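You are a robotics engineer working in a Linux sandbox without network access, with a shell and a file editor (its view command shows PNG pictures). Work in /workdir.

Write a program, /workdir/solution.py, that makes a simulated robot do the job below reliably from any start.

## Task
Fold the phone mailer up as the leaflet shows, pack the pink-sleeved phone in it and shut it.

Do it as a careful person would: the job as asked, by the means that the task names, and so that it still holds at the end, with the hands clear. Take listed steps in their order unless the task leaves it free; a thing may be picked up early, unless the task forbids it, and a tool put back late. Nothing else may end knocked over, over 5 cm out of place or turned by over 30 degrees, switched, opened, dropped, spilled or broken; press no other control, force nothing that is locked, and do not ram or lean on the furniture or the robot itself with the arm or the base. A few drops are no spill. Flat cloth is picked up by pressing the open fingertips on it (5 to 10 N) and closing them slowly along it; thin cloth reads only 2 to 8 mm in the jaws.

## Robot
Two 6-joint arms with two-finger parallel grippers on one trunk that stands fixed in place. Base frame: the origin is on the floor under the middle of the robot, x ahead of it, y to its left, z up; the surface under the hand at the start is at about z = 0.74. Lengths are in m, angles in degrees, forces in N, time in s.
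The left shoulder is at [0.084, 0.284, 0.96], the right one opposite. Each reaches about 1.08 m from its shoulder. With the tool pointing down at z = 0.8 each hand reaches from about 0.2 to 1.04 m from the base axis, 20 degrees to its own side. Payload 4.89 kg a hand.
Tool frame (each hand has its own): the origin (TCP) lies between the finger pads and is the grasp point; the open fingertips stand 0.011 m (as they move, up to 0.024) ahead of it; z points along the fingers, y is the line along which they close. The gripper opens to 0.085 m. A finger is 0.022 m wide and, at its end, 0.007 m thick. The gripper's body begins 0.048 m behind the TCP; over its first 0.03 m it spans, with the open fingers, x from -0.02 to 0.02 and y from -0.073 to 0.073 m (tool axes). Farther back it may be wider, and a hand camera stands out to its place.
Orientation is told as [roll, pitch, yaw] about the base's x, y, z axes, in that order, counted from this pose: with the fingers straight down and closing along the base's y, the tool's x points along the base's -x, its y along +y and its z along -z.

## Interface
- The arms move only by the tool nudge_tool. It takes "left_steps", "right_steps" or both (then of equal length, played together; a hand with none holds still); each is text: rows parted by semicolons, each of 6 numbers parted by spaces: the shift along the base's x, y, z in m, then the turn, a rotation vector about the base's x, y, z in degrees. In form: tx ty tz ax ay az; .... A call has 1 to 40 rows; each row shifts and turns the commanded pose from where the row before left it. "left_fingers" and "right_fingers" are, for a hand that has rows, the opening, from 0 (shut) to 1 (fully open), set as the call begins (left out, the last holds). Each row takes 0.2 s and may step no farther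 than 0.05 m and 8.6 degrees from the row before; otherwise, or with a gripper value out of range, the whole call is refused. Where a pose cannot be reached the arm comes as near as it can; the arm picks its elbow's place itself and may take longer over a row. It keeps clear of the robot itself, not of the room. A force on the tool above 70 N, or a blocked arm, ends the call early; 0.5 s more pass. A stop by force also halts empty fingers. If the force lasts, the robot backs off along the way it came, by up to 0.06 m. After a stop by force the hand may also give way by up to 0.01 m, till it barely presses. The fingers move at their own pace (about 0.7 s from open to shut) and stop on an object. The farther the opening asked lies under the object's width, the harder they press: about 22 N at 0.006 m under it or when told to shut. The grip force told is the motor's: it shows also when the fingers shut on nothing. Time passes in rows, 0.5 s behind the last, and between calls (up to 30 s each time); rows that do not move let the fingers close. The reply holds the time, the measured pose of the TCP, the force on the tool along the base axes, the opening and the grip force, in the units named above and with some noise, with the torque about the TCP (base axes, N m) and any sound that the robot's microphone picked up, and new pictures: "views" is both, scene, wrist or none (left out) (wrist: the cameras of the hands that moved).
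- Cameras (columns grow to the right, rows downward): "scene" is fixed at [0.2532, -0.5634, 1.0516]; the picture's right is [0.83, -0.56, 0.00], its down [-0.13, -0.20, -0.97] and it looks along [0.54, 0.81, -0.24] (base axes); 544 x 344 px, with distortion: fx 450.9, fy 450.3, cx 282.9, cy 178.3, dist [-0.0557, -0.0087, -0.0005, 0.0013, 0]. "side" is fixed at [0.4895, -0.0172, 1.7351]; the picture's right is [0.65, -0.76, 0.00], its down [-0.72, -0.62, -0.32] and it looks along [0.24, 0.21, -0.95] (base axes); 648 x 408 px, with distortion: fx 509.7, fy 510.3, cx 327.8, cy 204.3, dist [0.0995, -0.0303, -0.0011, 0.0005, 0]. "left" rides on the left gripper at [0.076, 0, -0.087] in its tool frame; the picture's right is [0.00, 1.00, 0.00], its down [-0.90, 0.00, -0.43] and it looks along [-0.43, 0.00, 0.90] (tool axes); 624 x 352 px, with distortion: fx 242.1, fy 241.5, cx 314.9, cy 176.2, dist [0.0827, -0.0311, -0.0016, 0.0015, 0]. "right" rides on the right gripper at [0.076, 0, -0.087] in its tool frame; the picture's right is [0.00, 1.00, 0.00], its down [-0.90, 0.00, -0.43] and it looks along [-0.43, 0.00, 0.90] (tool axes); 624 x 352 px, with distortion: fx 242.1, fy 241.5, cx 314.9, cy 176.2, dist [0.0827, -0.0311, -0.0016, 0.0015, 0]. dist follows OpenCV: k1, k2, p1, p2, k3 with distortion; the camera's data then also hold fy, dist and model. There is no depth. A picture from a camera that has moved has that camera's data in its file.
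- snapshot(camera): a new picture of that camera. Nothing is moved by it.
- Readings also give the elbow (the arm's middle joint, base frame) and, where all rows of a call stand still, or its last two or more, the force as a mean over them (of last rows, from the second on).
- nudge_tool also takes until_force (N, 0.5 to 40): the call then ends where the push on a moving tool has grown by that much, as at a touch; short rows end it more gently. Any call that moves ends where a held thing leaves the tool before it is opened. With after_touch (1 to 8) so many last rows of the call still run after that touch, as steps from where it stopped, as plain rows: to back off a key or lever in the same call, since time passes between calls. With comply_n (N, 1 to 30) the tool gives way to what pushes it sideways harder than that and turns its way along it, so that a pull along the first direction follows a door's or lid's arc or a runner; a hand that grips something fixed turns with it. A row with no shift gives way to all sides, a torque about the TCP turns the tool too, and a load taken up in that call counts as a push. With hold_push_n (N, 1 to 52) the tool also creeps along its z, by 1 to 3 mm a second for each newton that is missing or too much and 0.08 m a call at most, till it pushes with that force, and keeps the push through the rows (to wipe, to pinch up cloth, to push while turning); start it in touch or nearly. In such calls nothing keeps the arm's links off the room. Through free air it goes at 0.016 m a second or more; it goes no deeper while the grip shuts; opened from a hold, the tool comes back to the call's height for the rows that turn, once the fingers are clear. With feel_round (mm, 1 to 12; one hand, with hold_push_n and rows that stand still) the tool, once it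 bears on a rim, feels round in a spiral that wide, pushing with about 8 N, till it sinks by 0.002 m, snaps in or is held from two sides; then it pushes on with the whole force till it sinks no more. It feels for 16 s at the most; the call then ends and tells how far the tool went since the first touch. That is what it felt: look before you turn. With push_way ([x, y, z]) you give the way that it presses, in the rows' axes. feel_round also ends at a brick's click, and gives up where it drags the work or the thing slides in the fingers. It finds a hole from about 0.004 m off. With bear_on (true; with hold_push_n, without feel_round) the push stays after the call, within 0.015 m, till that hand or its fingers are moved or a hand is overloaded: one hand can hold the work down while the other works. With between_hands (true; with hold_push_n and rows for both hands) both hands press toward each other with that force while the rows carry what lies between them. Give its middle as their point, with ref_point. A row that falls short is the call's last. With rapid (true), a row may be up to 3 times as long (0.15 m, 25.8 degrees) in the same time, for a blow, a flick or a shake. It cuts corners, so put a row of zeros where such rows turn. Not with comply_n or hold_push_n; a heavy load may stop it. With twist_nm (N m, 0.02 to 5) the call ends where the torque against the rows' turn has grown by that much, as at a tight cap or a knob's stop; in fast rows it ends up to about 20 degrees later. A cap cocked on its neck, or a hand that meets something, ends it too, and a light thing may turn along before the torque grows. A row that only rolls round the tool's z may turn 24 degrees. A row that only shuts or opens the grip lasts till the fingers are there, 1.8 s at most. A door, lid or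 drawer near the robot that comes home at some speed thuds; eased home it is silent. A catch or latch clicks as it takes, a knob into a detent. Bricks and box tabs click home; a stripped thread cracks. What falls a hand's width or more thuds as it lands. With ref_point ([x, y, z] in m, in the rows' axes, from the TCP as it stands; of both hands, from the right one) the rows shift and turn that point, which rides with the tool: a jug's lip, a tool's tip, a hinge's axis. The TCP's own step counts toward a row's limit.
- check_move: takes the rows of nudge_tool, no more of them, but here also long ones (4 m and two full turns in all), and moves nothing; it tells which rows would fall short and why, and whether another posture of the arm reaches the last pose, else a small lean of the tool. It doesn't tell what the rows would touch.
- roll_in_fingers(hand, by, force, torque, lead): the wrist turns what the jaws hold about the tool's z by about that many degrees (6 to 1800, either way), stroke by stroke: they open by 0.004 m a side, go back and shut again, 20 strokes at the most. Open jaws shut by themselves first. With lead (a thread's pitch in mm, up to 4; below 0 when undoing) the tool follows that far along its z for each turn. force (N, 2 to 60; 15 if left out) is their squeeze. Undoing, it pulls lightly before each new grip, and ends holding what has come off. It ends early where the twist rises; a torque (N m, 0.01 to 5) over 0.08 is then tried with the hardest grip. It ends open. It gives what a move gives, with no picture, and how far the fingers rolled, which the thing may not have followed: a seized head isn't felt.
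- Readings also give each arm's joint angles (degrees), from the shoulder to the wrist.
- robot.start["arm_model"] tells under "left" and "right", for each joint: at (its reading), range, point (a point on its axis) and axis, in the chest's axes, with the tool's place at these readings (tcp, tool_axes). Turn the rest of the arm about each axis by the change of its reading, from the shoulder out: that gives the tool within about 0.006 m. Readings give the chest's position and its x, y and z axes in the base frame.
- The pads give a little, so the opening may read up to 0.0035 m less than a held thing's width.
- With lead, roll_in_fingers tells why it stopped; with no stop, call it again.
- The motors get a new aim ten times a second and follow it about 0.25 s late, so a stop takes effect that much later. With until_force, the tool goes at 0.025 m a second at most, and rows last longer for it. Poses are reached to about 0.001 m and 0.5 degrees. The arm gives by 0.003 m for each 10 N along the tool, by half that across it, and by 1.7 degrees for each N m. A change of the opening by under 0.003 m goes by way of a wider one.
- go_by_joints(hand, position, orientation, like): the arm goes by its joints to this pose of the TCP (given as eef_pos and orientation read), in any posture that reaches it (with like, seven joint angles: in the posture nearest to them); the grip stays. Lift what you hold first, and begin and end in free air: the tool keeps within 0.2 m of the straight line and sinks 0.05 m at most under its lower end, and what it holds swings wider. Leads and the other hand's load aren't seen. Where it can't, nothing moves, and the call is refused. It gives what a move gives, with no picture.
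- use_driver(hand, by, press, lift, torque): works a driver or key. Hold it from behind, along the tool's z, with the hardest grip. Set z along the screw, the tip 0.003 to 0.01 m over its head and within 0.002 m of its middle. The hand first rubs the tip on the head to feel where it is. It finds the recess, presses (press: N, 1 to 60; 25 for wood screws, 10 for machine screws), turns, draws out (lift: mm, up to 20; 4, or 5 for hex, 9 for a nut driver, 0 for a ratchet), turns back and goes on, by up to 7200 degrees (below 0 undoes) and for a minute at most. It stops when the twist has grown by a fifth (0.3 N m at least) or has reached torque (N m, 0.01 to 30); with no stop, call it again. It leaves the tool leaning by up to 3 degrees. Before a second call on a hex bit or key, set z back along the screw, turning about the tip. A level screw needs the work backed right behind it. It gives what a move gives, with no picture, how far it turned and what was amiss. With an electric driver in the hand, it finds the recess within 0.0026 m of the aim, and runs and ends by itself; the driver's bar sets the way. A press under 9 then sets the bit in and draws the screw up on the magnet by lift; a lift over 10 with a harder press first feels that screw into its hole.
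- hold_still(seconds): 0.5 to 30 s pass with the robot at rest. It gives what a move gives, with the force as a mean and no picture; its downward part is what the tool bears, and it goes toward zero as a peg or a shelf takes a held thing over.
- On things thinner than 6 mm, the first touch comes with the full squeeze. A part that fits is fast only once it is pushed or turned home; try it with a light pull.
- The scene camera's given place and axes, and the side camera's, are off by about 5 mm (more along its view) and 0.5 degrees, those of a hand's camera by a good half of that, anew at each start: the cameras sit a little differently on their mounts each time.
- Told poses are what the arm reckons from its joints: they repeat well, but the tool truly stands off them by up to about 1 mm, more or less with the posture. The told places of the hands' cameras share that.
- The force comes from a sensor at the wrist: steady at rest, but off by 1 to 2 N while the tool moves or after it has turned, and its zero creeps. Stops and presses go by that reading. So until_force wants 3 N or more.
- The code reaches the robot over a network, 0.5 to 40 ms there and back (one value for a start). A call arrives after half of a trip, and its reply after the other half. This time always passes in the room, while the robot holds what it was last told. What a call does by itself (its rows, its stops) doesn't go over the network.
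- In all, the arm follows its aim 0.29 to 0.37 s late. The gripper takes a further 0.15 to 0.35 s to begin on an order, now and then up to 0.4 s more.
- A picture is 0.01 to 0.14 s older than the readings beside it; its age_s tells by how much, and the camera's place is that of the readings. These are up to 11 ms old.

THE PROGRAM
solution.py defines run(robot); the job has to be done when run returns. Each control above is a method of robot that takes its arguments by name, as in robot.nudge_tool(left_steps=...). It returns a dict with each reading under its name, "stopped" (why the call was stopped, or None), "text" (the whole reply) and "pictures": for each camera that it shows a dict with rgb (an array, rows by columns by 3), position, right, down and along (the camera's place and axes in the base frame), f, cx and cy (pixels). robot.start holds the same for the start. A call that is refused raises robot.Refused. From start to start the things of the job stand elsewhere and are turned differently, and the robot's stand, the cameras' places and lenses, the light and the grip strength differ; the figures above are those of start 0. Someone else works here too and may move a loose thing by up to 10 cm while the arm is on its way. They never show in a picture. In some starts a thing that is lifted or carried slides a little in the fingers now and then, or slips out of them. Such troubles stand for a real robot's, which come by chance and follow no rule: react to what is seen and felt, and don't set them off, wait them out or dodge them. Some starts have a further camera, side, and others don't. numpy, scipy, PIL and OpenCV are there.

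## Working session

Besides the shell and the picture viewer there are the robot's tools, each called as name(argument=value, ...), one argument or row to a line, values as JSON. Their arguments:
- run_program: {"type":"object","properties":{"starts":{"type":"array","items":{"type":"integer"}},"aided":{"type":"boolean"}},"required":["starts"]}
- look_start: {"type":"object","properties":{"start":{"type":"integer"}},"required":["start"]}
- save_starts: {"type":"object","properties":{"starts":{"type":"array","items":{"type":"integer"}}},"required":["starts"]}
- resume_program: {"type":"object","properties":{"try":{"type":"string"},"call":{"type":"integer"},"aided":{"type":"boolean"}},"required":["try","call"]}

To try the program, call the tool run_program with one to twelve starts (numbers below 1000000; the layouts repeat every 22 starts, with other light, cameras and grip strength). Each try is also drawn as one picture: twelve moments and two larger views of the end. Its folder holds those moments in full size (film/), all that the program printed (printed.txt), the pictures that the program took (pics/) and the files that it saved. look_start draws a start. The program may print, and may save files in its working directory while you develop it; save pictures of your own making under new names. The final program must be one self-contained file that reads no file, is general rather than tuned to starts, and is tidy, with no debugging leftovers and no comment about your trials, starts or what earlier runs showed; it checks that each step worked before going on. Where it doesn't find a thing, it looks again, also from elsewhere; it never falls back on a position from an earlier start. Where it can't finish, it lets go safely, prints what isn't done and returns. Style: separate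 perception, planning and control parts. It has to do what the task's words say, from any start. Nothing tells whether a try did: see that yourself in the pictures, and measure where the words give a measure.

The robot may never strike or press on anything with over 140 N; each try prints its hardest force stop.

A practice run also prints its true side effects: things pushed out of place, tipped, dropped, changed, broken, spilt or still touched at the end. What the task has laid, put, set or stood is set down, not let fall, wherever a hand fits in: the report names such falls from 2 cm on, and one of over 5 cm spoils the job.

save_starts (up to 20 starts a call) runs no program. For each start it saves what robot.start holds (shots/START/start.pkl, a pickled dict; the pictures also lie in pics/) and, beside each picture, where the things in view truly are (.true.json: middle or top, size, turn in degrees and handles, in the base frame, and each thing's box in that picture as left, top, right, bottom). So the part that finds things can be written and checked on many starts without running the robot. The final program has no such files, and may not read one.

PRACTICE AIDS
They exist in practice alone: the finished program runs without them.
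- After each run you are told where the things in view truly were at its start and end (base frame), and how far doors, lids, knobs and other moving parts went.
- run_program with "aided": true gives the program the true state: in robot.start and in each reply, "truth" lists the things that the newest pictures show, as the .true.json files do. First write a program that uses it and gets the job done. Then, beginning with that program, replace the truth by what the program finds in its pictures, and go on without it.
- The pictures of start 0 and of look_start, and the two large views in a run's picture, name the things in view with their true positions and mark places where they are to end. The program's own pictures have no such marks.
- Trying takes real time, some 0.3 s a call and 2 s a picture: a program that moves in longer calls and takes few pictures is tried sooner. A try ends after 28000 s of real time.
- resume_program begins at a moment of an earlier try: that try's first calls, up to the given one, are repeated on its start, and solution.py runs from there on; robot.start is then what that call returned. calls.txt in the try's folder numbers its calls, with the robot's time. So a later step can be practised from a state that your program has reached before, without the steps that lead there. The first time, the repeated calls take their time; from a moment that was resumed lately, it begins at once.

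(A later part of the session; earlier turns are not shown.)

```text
truly, at the end (base frame, m): phone mailer middle [0.664, -0.317, 0.741], turned 117.0 degrees; pink-sleeved phone middle [0.67, -0.307, 0.753], turned -149.0 degrees; phone mailer inside top [0.661, -0.319, 0.743], turned 117.0 degrees; phone mailer back wall middle [0.612, -0.344, 0.768], turned to 91.4 degrees (shut 90.0, open 0.0); phone mailer right wall top middle [0.619, -0.228, 0.795], turned to 89.0 degrees (shut 90.0, open 0.0); phone mailer right back ear middle [0.59, -0.243, 0.766], turned to 89.5 degrees (shut 90.0, open 0.0); phone mailer lid middle [0.664, -0.317, 0.795], turned to 88.3 degrees (shut 90.0, open 0.0); phone mailer right lid wing middle [0.626, -0.238, 0.776], turned to 100.4 degrees (shut 90.0, open 0.0); phone mailer right inner wall middle [0.621, -0.231, 0.769], turned to 90.3 degrees (shut 90.0, open 0.0); phone mailer right outer wall middle [0.617, -0.225, 0.768], turned to 89.5 degrees (shut 90.0, open 0.0); phone mailer left wall top middle [0.71, -0.406, 0.795], turned to 88.8 degrees (shut 90.0, open 0.0); phone mailer left back ear middle [0.681, -0.421, 0.766], turned to 89.5 degrees (shut 90.0, open 0.0); phone mailer right front ear middle [0.649, -0.213, 0.767], turned to 89.5 degrees (shut 90.0, open 0.0); phone mailer left lid wing middle [0.708, -0.399, 0.776], turned to 88.7 degrees (shut 90.0, open 0.0); phone mailer left inner wall middle [0.708, -0.403, 0.769], turned to 90.4 degrees (shut 90.0, open 0.0); phone mailer left outer wall middle [0.711, -0.409, 0.768], turned to 89.5 degrees (shut 90.0, open 0.0)
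truly, parts that move: phone mailer right lid wing turns from 90 (shut) to 0 (open) degrees: 0 at the start, 0 to 172 on the way, 100.4 at the end; phone mailer right back ear turns from 90 (shut) to 0 (open) degrees: 0 at the start, -49.8 to 162.9 on the way, 89.5 at the end; phone mailer right inner wall turns from 90 (shut) to 0 (open) degrees: 0 at the start, 0 to 108.5 on the way, 90.3 at the end; phone mailer right wall top turns from 90 (shut) to 0 (open) degrees: 0 at the start, -0.7 to 98.5 on the way, 89 at the end; phone mailer right outer wall turns from 90 (shut) to 0 (open) degrees: -0 at the start, -0.1 to 90.8 on the way, 89.5 at the end; phone mailer lid turns from 90 (shut) to 0 (open) degrees: -0 at the start, -48 to 88.4 on the way, 88.3 at the end; phone mailer tuck flap turns from 90 (shut) to 0 (open) degrees: -0 at the start, -0 to 111 on the way, 91.2 at the end; phone mailer back wall turns from 90 (shut) to 0 (open) degrees: -0 at the start, -0 to 153.1 on the way, 91.4 at the end
The phone is packed and the mailer is shut.

start 450: the program ran to its end; ended at 828 s after 399 calls; force stops 0; side effects: none; picture: runs/065_start450/film.png
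truly, at the start (base frame, m): phone mailer middle [0.745, 0.048, 0.741], turned -83.0 degrees; pink-sleeved phone middle [0.76, 0.317, 0.75], turned -111.0 degrees; phone mailer inside top [0.749, 0.048, 0.743], turned -83.0 degrees; phone mailer left inner wall middle [0.722, 0.235, 0.741], turned to 0.0 degrees (shut 90.0, open 0.0); phone mailer left wall top middle [0.725, 0.206, 0.741], turned to 0.0 degrees (shut 90.0, open 0.0); phone mailer left outer wall middle [0.729, 0.177, 0.741], turned to -0.0 degrees (shut 90.0, open 0.0); phone mailer left front ear middle [0.646, 0.162, 0.741], turned to -0.0 degrees (shut 90.0, open 0.0); phone mailer right front ear middle [0.678, -0.088, 0.741], turned to -0.0 degrees (shut 90.0, open 0.0); phone mailer left back ear middle [0.813, 0.183, 0.741], turned to 0.0 degrees (shut 90.0, open 0.0); phone mailer right inner wall middle [0.769, -0.14, 0.741], turned to 0.0 degrees (shut 90.0, open 0.0); phone mailer right wall top middle [0.765, -0.111, 0.741], turned to 0.0 degrees (shut 90.0, open 0.0); phone mailer right outer wall middle [0.762, -0.081, 0.741], turned to -0.0 degrees (shut 90.0, open 0.0); phone mailer front wall middle [0.661, 0.037, 0.741], turned to 0.0 degrees (shut 90.0, open 0.0); phone mailer left lid wing middle [0.901, 0.18, 0.741], turned to 0.0 degrees (shut 90.0, open 0.0)
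truly, at the end (base frame, m): phone mailer middle [0.648, -0.011, 0.741], turned -90.0 degrees; pink-sleeved phone middle [0.645, -0.015, 0.753], turned 180.0 degrees; phone mailer inside top [0.652, -0.011, 0.743], turned -90.0 degrees; phone mailer right front ear middle [0.614, -0.111, 0.768], turned to 89.8 degrees (shut 90.0, open 0.0); phone mailer right wall top middle [0.648, -0.111, 0.795], turned to 87.6 degrees (shut 90.0, open 0.0); phone mailer left front ear middle [0.615, 0.089, 0.768], turned to 89.5 degrees (shut 90.0, open 0.0); phone mailer left wall top middle [0.649, 0.089, 0.795], turned to 87.6 degrees (shut 90.0, open 0.0); phone mailer right lid wing middle [0.646, -0.1, 0.775], turned to 100.4 degrees (shut 90.0, open 0.0); phone mailer right outer wall middle [0.648, -0.115, 0.768], turned to 89.5 degrees (shut 90.0, open 0.0); phone mailer tuck flap middle [0.592, -0.011, 0.771], turned to 90.7 degrees (shut 90.0, open 0.0); phone mailer front wall middle [0.589, -0.011, 0.768], turned to 88.3 degrees (shut 90.0, open 0.0); phone mailer right inner wall middle [0.648, -0.108, 0.769], turned to 91.6 degrees (shut 90.0, open 0.0); phone mailer left lid wing middle [0.648, 0.077, 0.775], turned to 100.4 degrees (shut 90.0, open 0.0); phone mailer left outer wall middle [0.649, 0.092, 0.768], turned to 89.5 degrees (shut 90.0, open 0.0); phone mailer left inner wall middle [0.649, 0.085, 0.769], turned to 91.6 degrees (shut 90.0, open 0.0); phone mailer lid middle [0.649, -0.011, 0.794], turned to 88.8 degrees (shut 90.0, open 0.0)
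truly, parts that move: phone mailer left inner wall turns from 90 (shut) to 0 (open) degrees: 0 at the start, 0 to 104.4 on the way, 91.6 at the end; phone mailer left wall top turns from 90 (shut) to 0 (open) degrees: 0 at the start, 0 to 98.2 on the way, 87.6 at the end; phone mailer left outer wall turns from 90 (shut) to 0 (open) degrees: -0 at the start, -0 to 91 on the way, 89.5 at the end; phone mailer left front ear turns from 90 (shut) to 0 (open) degrees: -0 at the start, -41.2 to 162.5 on the way, 89.5 at the end; phone mailer right front ear turns from 90 (shut) to 0 (open) degrees: -0 at the start, -41.2 to 162.1 on the way, 89.8 at the end; phone mailer left back ear turns from 90 (shut) to 0 (open) degrees: 0 at the start, -54.9 to 162.6 on the way, 89.5 at the end; phone mailer right inner wall turns from 90 (shut) to 0 (open) degrees: 0 at the start, 0 to 109.9 on the way, 91.6 at the end; phone mailer right wall top turns from 90 (shut) to 0 (open) degrees: 0 at the start, -0.4 to 98.2 on the way, 87.6 at the end
The phone is packed and the mailer is shut.

start 447: the program ran to its end; ended at 737 s after 398 calls; force stops 0; side effects: none; picture: runs/065_start447/film.png
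truly, at the start (base frame, m): phone mailer middle [0.778, 0.25, 0.741], turned 151.0 degrees; pink-sleeved phone middle [0.699, 0.498, 0.75], turned 66.0 degrees; phone mailer inside top [0.776, 0.246, 0.743], turned 151.0 degrees; phone mailer tuck flap middle [0.658, 0.031, 0.741], turned to -0.0 degrees (shut 90.0, open 0.0); phone mailer right lid wing middle [0.598, 0.154, 0.741], turned to 0.0 degrees (shut 90.0, open 0.0); phone mailer lid middle [0.696, 0.101, 0.741], turned to -0.0 degrees (shut 90.0, open 0.0); phone mailer right front ear middle [0.709, 0.384, 0.741], turned to -0.0 degrees (shut 90.0, open 0.0); phone mailer right inner wall middle [0.613, 0.341, 0.741], turned to 0.0 degrees (shut 90.0, open 0.0); phone mailer right wall top middle [0.638, 0.327, 0.741], turned to 0.0 degrees (shut 90.0, open 0.0); phone mailer right outer wall middle [0.665, 0.313, 0.741], turned to -0.0 degrees (shut 90.0, open 0.0); phone mailer left lid wing middle [0.793, 0.046, 0.741], turned to 0.0 degrees (shut 90.0, open 0.0); phone mailer back wall middle [0.737, 0.175, 0.741], turned to -0.0 degrees (shut 90.0, open 0.0); phone mailer right back ear middle [0.627, 0.237, 0.741], turned to 0.0 degrees (shut 90.0, open 0.0); phone mailer front wall middle [0.82, 0.324, 0.741], turned to 0.0 degrees (shut 90.0, open 0.0); phone mailer left back ear middle [0.848, 0.115, 0.741], turned to 0.0 degrees (shut 90.0, open 0.0)
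truly, at the end (base frame, m): phone mailer middle [0.653, 0.094, 0.741], turned -100.0 degrees; pink-sleeved phone middle [0.699, 0.498, 0.75], turned 66.0 degrees; phone mailer inside top [0.657, 0.093, 0.743], turned -100.0 degrees; phone mailer front wall middle [0.594, 0.105, 0.768], turned to 88.9 degrees (shut 90.0, open 0.0); phone mailer left front ear middle [0.638, 0.199, 0.767], turned to 89.5 degrees (shut 90.0, open 0.0); phone mailer left wall top middle [0.671, 0.193, 0.796], turned to 69.8 degrees (shut 90.0, open 0.0); phone mailer left inner wall middle [0.67, 0.188, 0.771], turned to 107.6 degrees (shut 90.0, open 0.0); phone mailer left outer wall middle [0.671, 0.196, 0.768], turned to 89.7 degrees (shut 90.0, open 0.0); phone mailer right inner wall middle [0.619, -0.092, 0.742], turned to -0.0 degrees (shut 90.0, open 0.0); phone mailer right front ear middle [0.602, 0.004, 0.767], turned to 94.8 degrees (shut 90.0, open 0.0); phone mailer left back ear middle [0.705, 0.186, 0.768], turned to 89.5 degrees (shut 90.0, open 0.0); phone mailer right wall top middle [0.624, -0.063, 0.742], turned to -0.0 degrees (shut 90.0, open 0.0); phone mailer left lid wing middle [0.762, 0.187, 0.846], turned to 0.0 degrees (shut 90.0, open 0.0); phone mailer right outer wall middle [0.63, -0.034, 0.742], turned to 0.5 degrees (shut 90.0, open 0.0); phone mailer lid middle [0.742, 0.078, 0.845], turned to -24.8 degrees (shut 90.0, open 0.0); phone mailer back wall middle [0.713, 0.083, 0.768], turned to 86.1 degrees (shut 90.0, open 0.0)
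truly, parts that move: phone mailer tuck flap turns from 90 (shut) to 0 (open) degrees: -0 at the start, -0 to -0 on the way, -0 at the end; phone mailer right lid wing turns from 90 (shut) to 0 (open) degrees: 0 at the start, 0 to 7.5 on the way, 1 at the end; phone mailer lid turns from 90 (shut) to 0 (open) degrees: -0 at the start, -48.8 to 42 on the way, -24.8 at the end; phone mailer right front ear turns from 90 (shut) to 0 (open) degrees: -0 at the start, -44.6 to 161.3 on the way, 94.8 at the end; phone mailer right inner wall turns from 90 (shut) to 0 (open) degrees: 0 at the start, 0 to 0 on the way, -0 at the end; phone mailer right wall top turns from 90 (shut) to 0 (open) degrees: 0 at the start, 0 to 0 on the way, -0 at the end; phone mailer right outer wall turns from 90 (shut) to 0 (open) degrees: -0 at the start, -0 to 0.6 on the way, 0.5 at the end; phone mailer left lid wing turns from 90 (shut) to 0 (open) degrees: 0 at the start, 0 to 0.1 on the way, 0 at the end
Beginning a step again: the side wall's tabs did not click into their slots.
Stopped: the box could not be held. Not done: roll and lock a side wall; go to the other side; roll and lock a side wall; fold a wing of the lid; go to the other side; fold a wing of the lid; fold the tuck flap; pack the phone; shut the lid.

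start 443: the program ran to its end; ended at 775 s after 414 calls; force stops 0; side effects: none; picture: runs/065_start443/film.png
truly, at the start (base frame, m): phone mailer middle [0.745, -0.055, 0.741], turned -77.0 degrees; pink-sleeved phone middle [0.694, 0.408, 0.75], turned 115.0 degrees; phone mailer inside top [0.749, -0.054, 0.743], turned -77.0 degrees; phone mailer right front ear middle [0.691, -0.197, 0.741], turned to -0.0 degrees (shut 90.0, open 0.0); phone mailer right outer wall middle [0.774, -0.182, 0.741], turned to -0.0 degrees (shut 90.0, open 0.0); phone mailer right wall top middle [0.781, -0.211, 0.741], turned to 0.0 degrees (shut 90.0, open 0.0); phone mailer right inner wall middle [0.788, -0.239, 0.741], turned to 0.0 degrees (shut 90.0, open 0.0); phone mailer front wall middle [0.662, -0.074, 0.741], turned to 0.0 degrees (shut 90.0, open 0.0); phone mailer right back ear middle [0.855, -0.159, 0.741], turned to 0.0 degrees (shut 90.0, open 0.0); phone mailer back wall middle [0.829, -0.036, 0.741], turned to -0.0 degrees (shut 90.0, open 0.0); phone mailer left front ear middle [0.635, 0.049, 0.741], turned to -0.0 degrees (shut 90.0, open 0.0); phone mailer right lid wing middle [0.937, -0.125, 0.741], turned to 0.0 degrees (shut 90.0, open 0.0); phone mailer left outer wall middle [0.716, 0.072, 0.741], turned to -0.0 degrees (shut 90.0, open 0.0); phone mailer left inner wall middle [0.703, 0.129, 0.741], turned to 0.0 degrees (shut 90.0, open 0.0); phone mailer lid middle [0.91, -0.017, 0.741], turned to -0.0 degrees (shut 90.0, open 0.0); phone mailer left wall top middle [0.709, 0.101, 0.741], turned to 0.0 degrees (shut 90.0, open 0.0)
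truly, at the end (base frame, m): phone mailer middle [0.659, -0.059, 0.741], turned -91.0 degrees; pink-sleeved phone middle [0.694, 0.408, 0.75], turned 115.0 degrees; phone mailer inside top [0.663, -0.059, 0.743], turned -91.0 degrees; phone mailer right front ear middle [0.624, -0.159, 0.767], turned to 89.5 degrees (shut 90.0, open 0.0); phone mailer right wall top middle [0.658, -0.16, 0.796], turned to 69.8 degrees (shut 90.0, open 0.0); phone mailer front wall middle [0.599, -0.059, 0.768], turned to 88.5 degrees (shut 90.0, open 0.0); phone mailer right inner wall middle [0.658, -0.155, 0.771], turned to 107.5 degrees (shut 90.0, open 0.0); phone mailer right outer wall middle [0.658, -0.163, 0.768], turned to 89.7 degrees (shut 90.0, open 0.0); phone mailer left front ear middle [0.626, 0.041, 0.767], turned to 89.5 degrees (shut 90.0, open 0.0); phone mailer right back ear middle [0.692, -0.16, 0.768], turned to 89.5 degrees (shut 90.0, open 0.0); phone mailer left wall top middle [0.66, 0.041, 0.795], turned to 87.6 degrees (shut 90.0, open 0.0); phone mailer right lid wing middle [0.748, -0.172, 0.847], turned to 0.9 degrees (shut 90.0, open 0.0); phone mailer left outer wall middle [0.66, 0.044, 0.768], turned to 89.4 degrees (shut 90.0, open 0.0); phone mailer left inner wall middle [0.66, 0.037, 0.769], turned to 91.6 degrees (shut 90.0, open 0.0); phone mailer lid middle [0.748, -0.06, 0.845], turned to -24.9 degrees (shut 90.0, open 0.0); phone mailer left back ear middle [0.694, 0.04, 0.768], turned to 89.5 degrees (shut 90.0, open 0.0)
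truly, parts that move: phone mailer right front ear turns from 90 (shut) to 0 (open) degrees: -0 at the start, -36.7 to 160 on the way, 89.5 at the end; phone mailer right outer wall turns from 90 (shut) to 0 (open) degrees: -0 at the start, -0 to 90.8 on the way, 89.7 at the end; phone mailer right wall top turns from 90 (shut) to 0 (open) degrees: 0 at the start, -0.1 to 98.9 on the way, 69.8 at the end; phone mailer right inner wall turns from 90 (shut) to 0 (open) degrees: 0 at the start, 0 to 109.1 on the way, 107.5 at the end; phone mailer front wall turns from 90 (shut) to 0 (open) degrees: 0 at the start, -0.1 to 148.7 on the way, 88.5 at the end; phone mailer right back ear turns from 90 (shut) to 0 (open) degrees: 0 at the start, -50.3 to 162.8 on the way, 89.5 at the end; phone mailer back wall turns from 90 (shut) to 0 (open) degrees: -0 at the start, -0 to 153.5 on the way, 86.5 at the end; phone mailer left front ear turns from 90 (shut) to 0 (open) degrees: -0 at the start, -36.7 to 162.8 on the way, 89.5 at the end
Beginning a step again: the side wall's tabs did not click into their slots.
Stopped: the box could not be held. Not done: roll and lock a side wall; fold a wing of the lid; go to the other side; fold a wing of the lid; fold the tuck flap; pack the phone; shut the lid.

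start 449: the program ran to its end; ended at 842 s after 401 calls; force stops 0; side effects: none; picture: runs/065_start449/film.png
truly, at the start (base frame, m): phone mailer middle [0.719, 0.025, 0.741], turned -92.0 degrees; pink-sleeved phone middle [0.719, 0.349, 0.75], turned 103.0 degrees; phone mailer inside top [0.723, 0.025, 0.743], turned -92.0 degrees; phone mailer left front ear middle [0.64, 0.155, 0.741], turned to -0.0 degrees (shut 90.0, open 0.0); phone mailer left inner wall middle [0.727, 0.214, 0.741], turned to 0.0 degrees (shut 90.0, open 0.0); phone mailer right front ear middle [0.63, -0.097, 0.741], turned to -0.0 degrees (shut 90.0, open 0.0); phone mailer left wall top middle [0.726, 0.185, 0.741], turned to 0.0 degrees (shut 90.0, open 0.0); phone mailer right outer wall middle [0.714, -0.105, 0.741], turned to -0.0 degrees (shut 90.0, open 0.0); phone mailer right wall top middle [0.712, -0.134, 0.741], turned to 0.0 degrees (shut 90.0, open 0.0); phone mailer right inner wall middle [0.711, -0.164, 0.741], turned to 0.0 degrees (shut 90.0, open 0.0); phone mailer left outer wall middle [0.725, 0.155, 0.741], turned to -0.0 degrees (shut 90.0, open 0.0); phone mailer front wall middle [0.634, 0.029, 0.741], turned to 0.0 degrees (shut 90.0, open 0.0); phone mailer right back ear middle [0.798, -0.104, 0.741], turned to 0.0 degrees (shut 90.0, open 0.0); phone mailer back wall middle [0.805, 0.022, 0.741], turned to -0.0 degrees (shut 90.0, open 0.0); phone mailer left back ear middle [0.809, 0.147, 0.741], turned to 0.0 degrees (shut 90.0, open 0.0); phone mailer right lid wing middle [0.885, -0.093, 0.741], turned to 0.0 degrees (shut 90.0, open 0.0)
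truly, at the end (base frame, m): phone mailer middle [0.676, 0.035, 0.741], turned -94.0 degrees; pink-sleeved phone middle [0.673, 0.033, 0.753], turned 176.0 degrees; phone mailer inside top [0.68, 0.035, 0.743], turned -94.0 degrees; phone mailer left front ear middle [0.649, 0.137, 0.767], turned to 89.5 degrees (shut 90.0, open 0.0); phone mailer left wall top middle [0.682, 0.135, 0.795], turned to 89.3 degrees (shut 90.0, open 0.0); phone mailer tuck flap middle [0.619, 0.039, 0.771], turned to 90.8 degrees (shut 90.0, open 0.0); phone mailer front wall middle [0.616, 0.039, 0.768], turned to 88.7 degrees (shut 90.0, open 0.0); phone mailer right front ear middle [0.635, -0.062, 0.767], turned to 89.5 degrees (shut 90.0, open 0.0); phone mailer left lid wing middle [0.68, 0.124, 0.775], turned to 100.7 degrees (shut 90.0, open 0.0); phone mailer left outer wall middle [0.683, 0.138, 0.768], turned to 89.5 degrees (shut 90.0, open 0.0); phone mailer left inner wall middle [0.682, 0.131, 0.769], turned to 89.9 degrees (shut 90.0, open 0.0); phone mailer right wall top middle [0.669, -0.065, 0.795], turned to 86.1 degrees (shut 90.0, open 0.0); phone mailer lid middle [0.676, 0.035, 0.794], turned to 88.7 degrees (shut 90.0, open 0.0); phone mailer right outer wall middle [0.668, -0.068, 0.768], turned to 89.5 degrees (shut 90.0, open 0.0); phone mailer right lid wing middle [0.668, -0.053, 0.775], turned to 101.0 degrees (shut 90.0, open 0.0); phone mailer right inner wall middle [0.669, -0.061, 0.769], turned to 93.1 degrees (shut 90.0, open 0.0)
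truly, parts that move: phone mailer left front ear turns from 90 (shut) to 0 (open) degrees: -0 at the start, -36.7 to 161.2 on the way, 89.5 at the end; phone mailer left inner wall turns from 90 (shut) to 0 (open) degrees: 0 at the start, 0 to 98.6 on the way, 89.9 at the end; phone mailer right front ear turns from 90 (shut) to 0 (open) degrees: -0 at the start, -36.7 to 162.9 on the way, 89.5 at the end; phone mailer left wall top turns from 90 (shut) to 0 (open) degrees: 0 at the start, 0 to 99.1 on the way, 89.3 at the end; phone mailer right outer wall turns from 90 (shut) to 0 (open) degrees: -0 at the start, -0 to 90.8 on the way, 89.5 at the end; phone mailer right wall top turns from 90 (shut) to 0 (open) degrees: 0 at the start, 0 to 98.4 on the way, 86.1 at the end; phone mailer right inner wall turns from 90 (shut) to 0 (open) degrees: 0 at the start, 0 to 102.1 on the way, 93.1 at the end; phone mailer left outer wall turns from 90 (shut) to 0 (open) degrees: -0 at the start, -0.1 to 90.8 on the way, 89.5 at the end
The phone is packed and the mailer is shut.

start 454: the program ran to its end; ended at 762 s after 419 calls; force stops 0; side effects: none; picture: runs/065_start454/film.png
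truly, at the start (base frame, m): phone mailer middle [0.738, 0.037, 0.741], turned -88.0 degrees; pink-sleeved phone middle [0.75, 0.34, 0.75], turned 159.0 degrees; phone mailer inside top [0.742, 0.038, 0.743], turned -88.0 degrees; phone mailer right front ear middle [0.658, -0.091, 0.741], turned to -0.0 degrees (shut 90.0, open 0.0); phone mailer left front ear middle [0.649, 0.16, 0.741], turned to -0.0 degrees (shut 90.0, open 0.0); phone mailer left inner wall middle [0.731, 0.227, 0.741], turned to 0.0 degrees (shut 90.0, open 0.0); phone mailer right inner wall middle [0.744, -0.152, 0.741], turned to 0.0 degrees (shut 90.0, open 0.0); phone mailer right wall top middle [0.743, -0.122, 0.741], turned to 0.0 degrees (shut 90.0, open 0.0); phone mailer right outer wall middle [0.742, -0.092, 0.741], turned to -0.0 degrees (shut 90.0, open 0.0); phone mailer left wall top middle [0.732, 0.197, 0.741], turned to 0.0 degrees (shut 90.0, open 0.0); phone mailer front wall middle [0.652, 0.034, 0.741], turned to 0.0 degrees (shut 90.0, open 0.0); phone mailer left outer wall middle [0.733, 0.167, 0.741], turned to -0.0 degrees (shut 90.0, open 0.0); phone mailer right back ear middle [0.826, -0.085, 0.741], turned to 0.0 degrees (shut 90.0, open 0.0); phone mailer left back ear middle [0.817, 0.166, 0.741], turned to 0.0 degrees (shut 90.0, open 0.0); phone mailer back wall middle [0.823, 0.041, 0.741], turned to -0.0 degrees (shut 90.0, open 0.0)
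truly, at the end (base frame, m): phone mailer middle [0.657, 0.014, 0.741], turned -90.0 degrees; pink-sleeved phone middle [0.75, 0.34, 0.75], turned 159.0 degrees; phone mailer inside top [0.661, 0.014, 0.743], turned -90.0 degrees; phone mailer left front ear middle [0.624, 0.114, 0.767], turned to 89.5 degrees (shut 90.0, open 0.0); phone mailer left wall top middle [0.657, 0.114, 0.796], turned to 69.7 degrees (shut 90.0, open 0.0); phone mailer right front ear middle [0.623, -0.086, 0.767], turned to 89.5 degrees (shut 90.0, open 0.0); phone mailer right wall top middle [0.656, -0.086, 0.795], turned to 86.8 degrees (shut 90.0, open 0.0); phone mailer front wall middle [0.598, 0.014, 0.768], turned to 89.6 degrees (shut 90.0, open 0.0); phone mailer left inner wall middle [0.657, 0.11, 0.771], turned to 108.0 degrees (shut 90.0, open 0.0); phone mailer left outer wall middle [0.657, 0.117, 0.768], turned to 89.8 degrees (shut 90.0, open 0.0); phone mailer right outer wall middle [0.656, -0.09, 0.768], turned to 89.5 degrees (shut 90.0, open 0.0); phone mailer right inner wall middle [0.656, -0.082, 0.769], turned to 92.4 degrees (shut 90.0, open 0.0); phone mailer left back ear middle [0.692, 0.114, 0.768], turned to 89.5 degrees (shut 90.0, open 0.0); phone mailer left lid wing middle [0.748, 0.125, 0.846], turned to -0.5 degrees (shut 90.0, open 0.0); phone mailer right back ear middle [0.691, -0.086, 0.768], turned to 89.5 degrees (shut 90.0, open 0.0); phone mailer right lid wing middle [0.747, -0.098, 0.846], turned to 0.0 degrees (shut 90.0, open 0.0)
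truly, parts that move: phone mailer right front ear turns from 90 (shut) to 0 (open) degrees: -0 at the start, -43.1 to 160.8 on the way, 89.5 at the end; phone mailer left front ear turns from 90 (shut) to 0 (open) degrees: -0 at the start, -43.1 to 160.8 on the way, 89.5 at the end; phone mailer left inner wall turns from 90 (shut) to 0 (open) degrees: 0 at the start, 0 to 109.4 on the way, 108 at the end; phone mailer right inner wall turns from 90 (shut) to 0 (open) degrees: 0 at the start, 0 to 109.5 on the way, 92.4 at the end; phone mailer right wall top turns from 90 (shut) to 0 (open) degrees: 0 at the start, -0.5 to 99 on the way, 86.8 at the end; phone mailer right outer wall turns from 90 (shut) to 0 (open) degrees: -0 at the start, -0.1 to 90.8 on the way, 89.5 at the end; phone mailer left wall top turns from 90 (shut) to 0 (open) degrees: 0 at the start, -0.1 to 98.6 on the way, 69.7 at the end; phone mailer front wall turns from 90 (shut) to 0 (open) degrees: 0 at the start, 0 to 150.3 on the way, 89.6 at the end
Beginning a step again: the side wall's tabs did not click into their slots.
Stopped: the box could not be held. Not done: roll and lock a side wall; fold a wing of the lid; go to the other side; fold a wing of the lid; fold the tuck flap; pack the phone; shut the lid.

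start 458: the program ran to its end; ended at 919 s after 458 calls; force stops 0; side effects: none; picture: runs/065_start458/film.png
truly, at the start (base frame, m): phone mailer middle [0.766, 0.121, 0.741], turned -65.0 degrees; pink-sleeved phone middle [0.847, 0.35, 0.75], turned 137.0 degrees; phone mailer inside top [0.77, 0.123, 0.743], turned -65.0 degrees; phone mailer right front ear middle [0.744, -0.029, 0.741], turned to -0.0 degrees (shut 90.0, open 0.0); phone mailer right inner wall middle [0.847, -0.05, 0.741], turned to 0.0 degrees (shut 90.0, open 0.0); phone mailer right wall top middle [0.835, -0.023, 0.741], turned to 0.0 degrees (shut 90.0, open 0.0); phone mailer right outer wall middle [0.822, 0.004, 0.741], turned to -0.0 degrees (shut 90.0, open 0.0); phone mailer left inner wall middle [0.685, 0.292, 0.741], turned to 0.0 degrees (shut 90.0, open 0.0); phone mailer front wall middle [0.689, 0.084, 0.741], turned to 0.0 degrees (shut 90.0, open 0.0); phone mailer left wall top middle [0.697, 0.265, 0.741], turned to 0.0 degrees (shut 90.0, open 0.0); phone mailer left outer wall middle [0.71, 0.238, 0.741], turned to -0.0 degrees (shut 90.0, open 0.0); phone mailer right back ear middle [0.896, 0.044, 0.741], turned to 0.0 degrees (shut 90.0, open 0.0); phone mailer left back ear middle [0.788, 0.271, 0.741], turned to 0.0 degrees (shut 90.0, open 0.0); phone mailer left front ear middle [0.636, 0.198, 0.741], turned to -0.0 degrees (shut 90.0, open 0.0); phone mailer left lid wing middle [0.873, 0.295, 0.741], turned to 0.0 degrees (shut 90.0, open 0.0)
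truly, at the end (base frame, m): phone mailer middle [0.68, 0.045, 0.741], turned -92.0 degrees; pink-sleeved phone middle [0.678, 0.044, 0.753], turned 178.0 degrees; phone mailer inside top [0.684, 0.045, 0.743], turned -92.0 degrees; phone mailer left front ear middle [0.65, 0.147, 0.767], turned to 89.6 degrees (shut 90.0, open 0.0); phone mailer left wall top middle [0.683, 0.146, 0.795], turned to 86.5 degrees (shut 90.0, open 0.0); phone mailer tuck flap middle [0.624, 0.047, 0.772], turned to 91.3 degrees (shut 90.0, open 0.0); phone mailer front wall middle [0.62, 0.047, 0.768], turned to 88.5 degrees (shut 90.0, open 0.0); phone mailer left lid wing middle [0.681, 0.134, 0.776], turned to 100.4 degrees (shut 90.0, open 0.0); phone mailer left outer wall middle [0.684, 0.149, 0.768], turned to 89.5 degrees (shut 90.0, open 0.0); phone mailer left inner wall middle [0.683, 0.142, 0.769], turned to 92.7 degrees (shut 90.0, open 0.0); phone mailer right front ear middle [0.643, -0.054, 0.767], turned to 89.5 degrees (shut 90.0, open 0.0); phone mailer right wall top middle [0.677, -0.055, 0.795], turned to 87.7 degrees (shut 90.0, open 0.0); phone mailer lid middle [0.68, 0.045, 0.795], turned to 88.2 degrees (shut 90.0, open 0.0); phone mailer left back ear middle [0.716, 0.144, 0.766], turned to 89.8 degrees (shut 90.0, open 0.0); phone mailer right lid wing middle [0.676, -0.043, 0.776], turned to 100.9 degrees (shut 90.0, open 0.0); phone mailer right outer wall middle [0.677, -0.058, 0.768], turned to 89.5 degrees (shut 90.0, open 0.0)
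truly, parts that move: phone mailer right front ear turns from 90 (shut) to 0 (open) degrees: -0 at the start, -39.7 to 161.2 on the way, 89.5 at the end; phone mailer right inner wall turns from 90 (shut) to 0 (open) degrees: 0 at the start, 0 to 100 on the way, 91.5 at the end; phone mailer right wall top turns from 90 (shut) to 0 (open) degrees: 0 at the start, 0 to 99 on the way, 87.7 at the end; phone mailer right outer wall turns from 90 (shut) to 0 (open) degrees: -0 at the start, -0 to 90.9 on the way, 89.5 at the end; phone mailer left inner wall turns from 90 (shut) to 0 (open) degrees: 0 at the start, 0 to 109.4 on the way, 92.7 at the end; phone mailer front wall turns from 90 (shut) to 0 (open) degrees: 0 at the start, 0 to 149.4 on the way, 88.5 at the end; phone mailer left wall top turns from 90 (shut) to 0 (open) degrees: 0 at the start, -0.1 to 98.3 on the way, 86.5 at the end; phone mailer left outer wall turns from 90 (shut) to 0 (open) degrees: -0 at the start, -0.1 to 90.8 on the way, 89.5 at the end
The phone is packed and the mailer is shut.
```

```bash
cd /workdir; ls src tmp | head -100; ls runs | grep '^065'; cat runs/065_start447/printed.txt; tail -30 runs/065_start447/calls.txt; ls runs/065_start447/pics | tail -20
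```

```text
src:
a_geometry.py
b_see.py
c_paths.py
d_plan.py
e_control.py
f_job.py
z_dbg.py

tmp:
a.png
a.txt
avg.png
b.png
b.txt
c.png
cand_065.py
clr.py
col.py
dry_a.txt
dry_b.txt
ends052.png
ends057.png
good_053.py
good_057.py
grey.py
h.png
inhand.png
new.pkl
old.pkl
p.py
p230.png
plan_old.txt
probe.py
span.png
span.py
src_057
t.py
t0.pkl
t1.pkl
t1.py
t2.py
t3.py
t55.py
top.py
v.png
v1.png
z.py
z1.py
z2.py
z3.py
065_start230
065_start443
065_start444
065_start446
065_start447
065_start448
065_start449
065_start450
065_start451
065_start454
065_start458
065_start461
Beginning a step again: the side wall's tabs did not click into their slots.
Stopped: the box could not be held. Not done: roll and lock a side wall; go to the other side; roll and lock a side wall; fold a wing of the lid; go to the other side; fold a wing of the lid; fold the tuck flap; pack the phone; shut the lid.
369 698.4 s nudge_tool
370 699.4 s nudge_tool
371 700.7 s nudge_tool
372 703.0 s nudge_tool
373 704.4 s nudge_tool
374 705.5 s nudge_tool
375 706.3 s nudge_tool
376 707.2 s nudge_tool
377 707.2 s snapshot
378 708.8 s nudge_tool
379 710.4 s nudge_tool
380 711.3 s nudge_tool
381 712.3 s nudge_tool
382 713.4 s nudge_tool
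383 713.4 s snapshot
384 714.4 s nudge_tool
385 715.5 s nudge_tool
386 717.0 s nudge_tool
387 719.2 s nudge_tool
388 720.7 s nudge_tool
389 721.7 s nudge_tool
390 722.6 s nudge_tool
391 723.5 s nudge_tool
392 723.5 s snapshot
393 726.1 s nudge_tool
394 728.0 s nudge_tool
395 729.4 s nudge_tool
396 731.1 s nudge_tool
397 733.6 s nudge_tool
398 736.5 s nudge_tool
368_left.json
368_left.png
377_left.json
377_left.png
383_left.json
383_left.png
393_left.json
393_left.png
399_left.json
399_left.png
408_left.json
408_left.png
414_left.json
414_left.png
424_left.json
424_left.png
430_left.json
430_left.png
439_left.json
439_left.png
```

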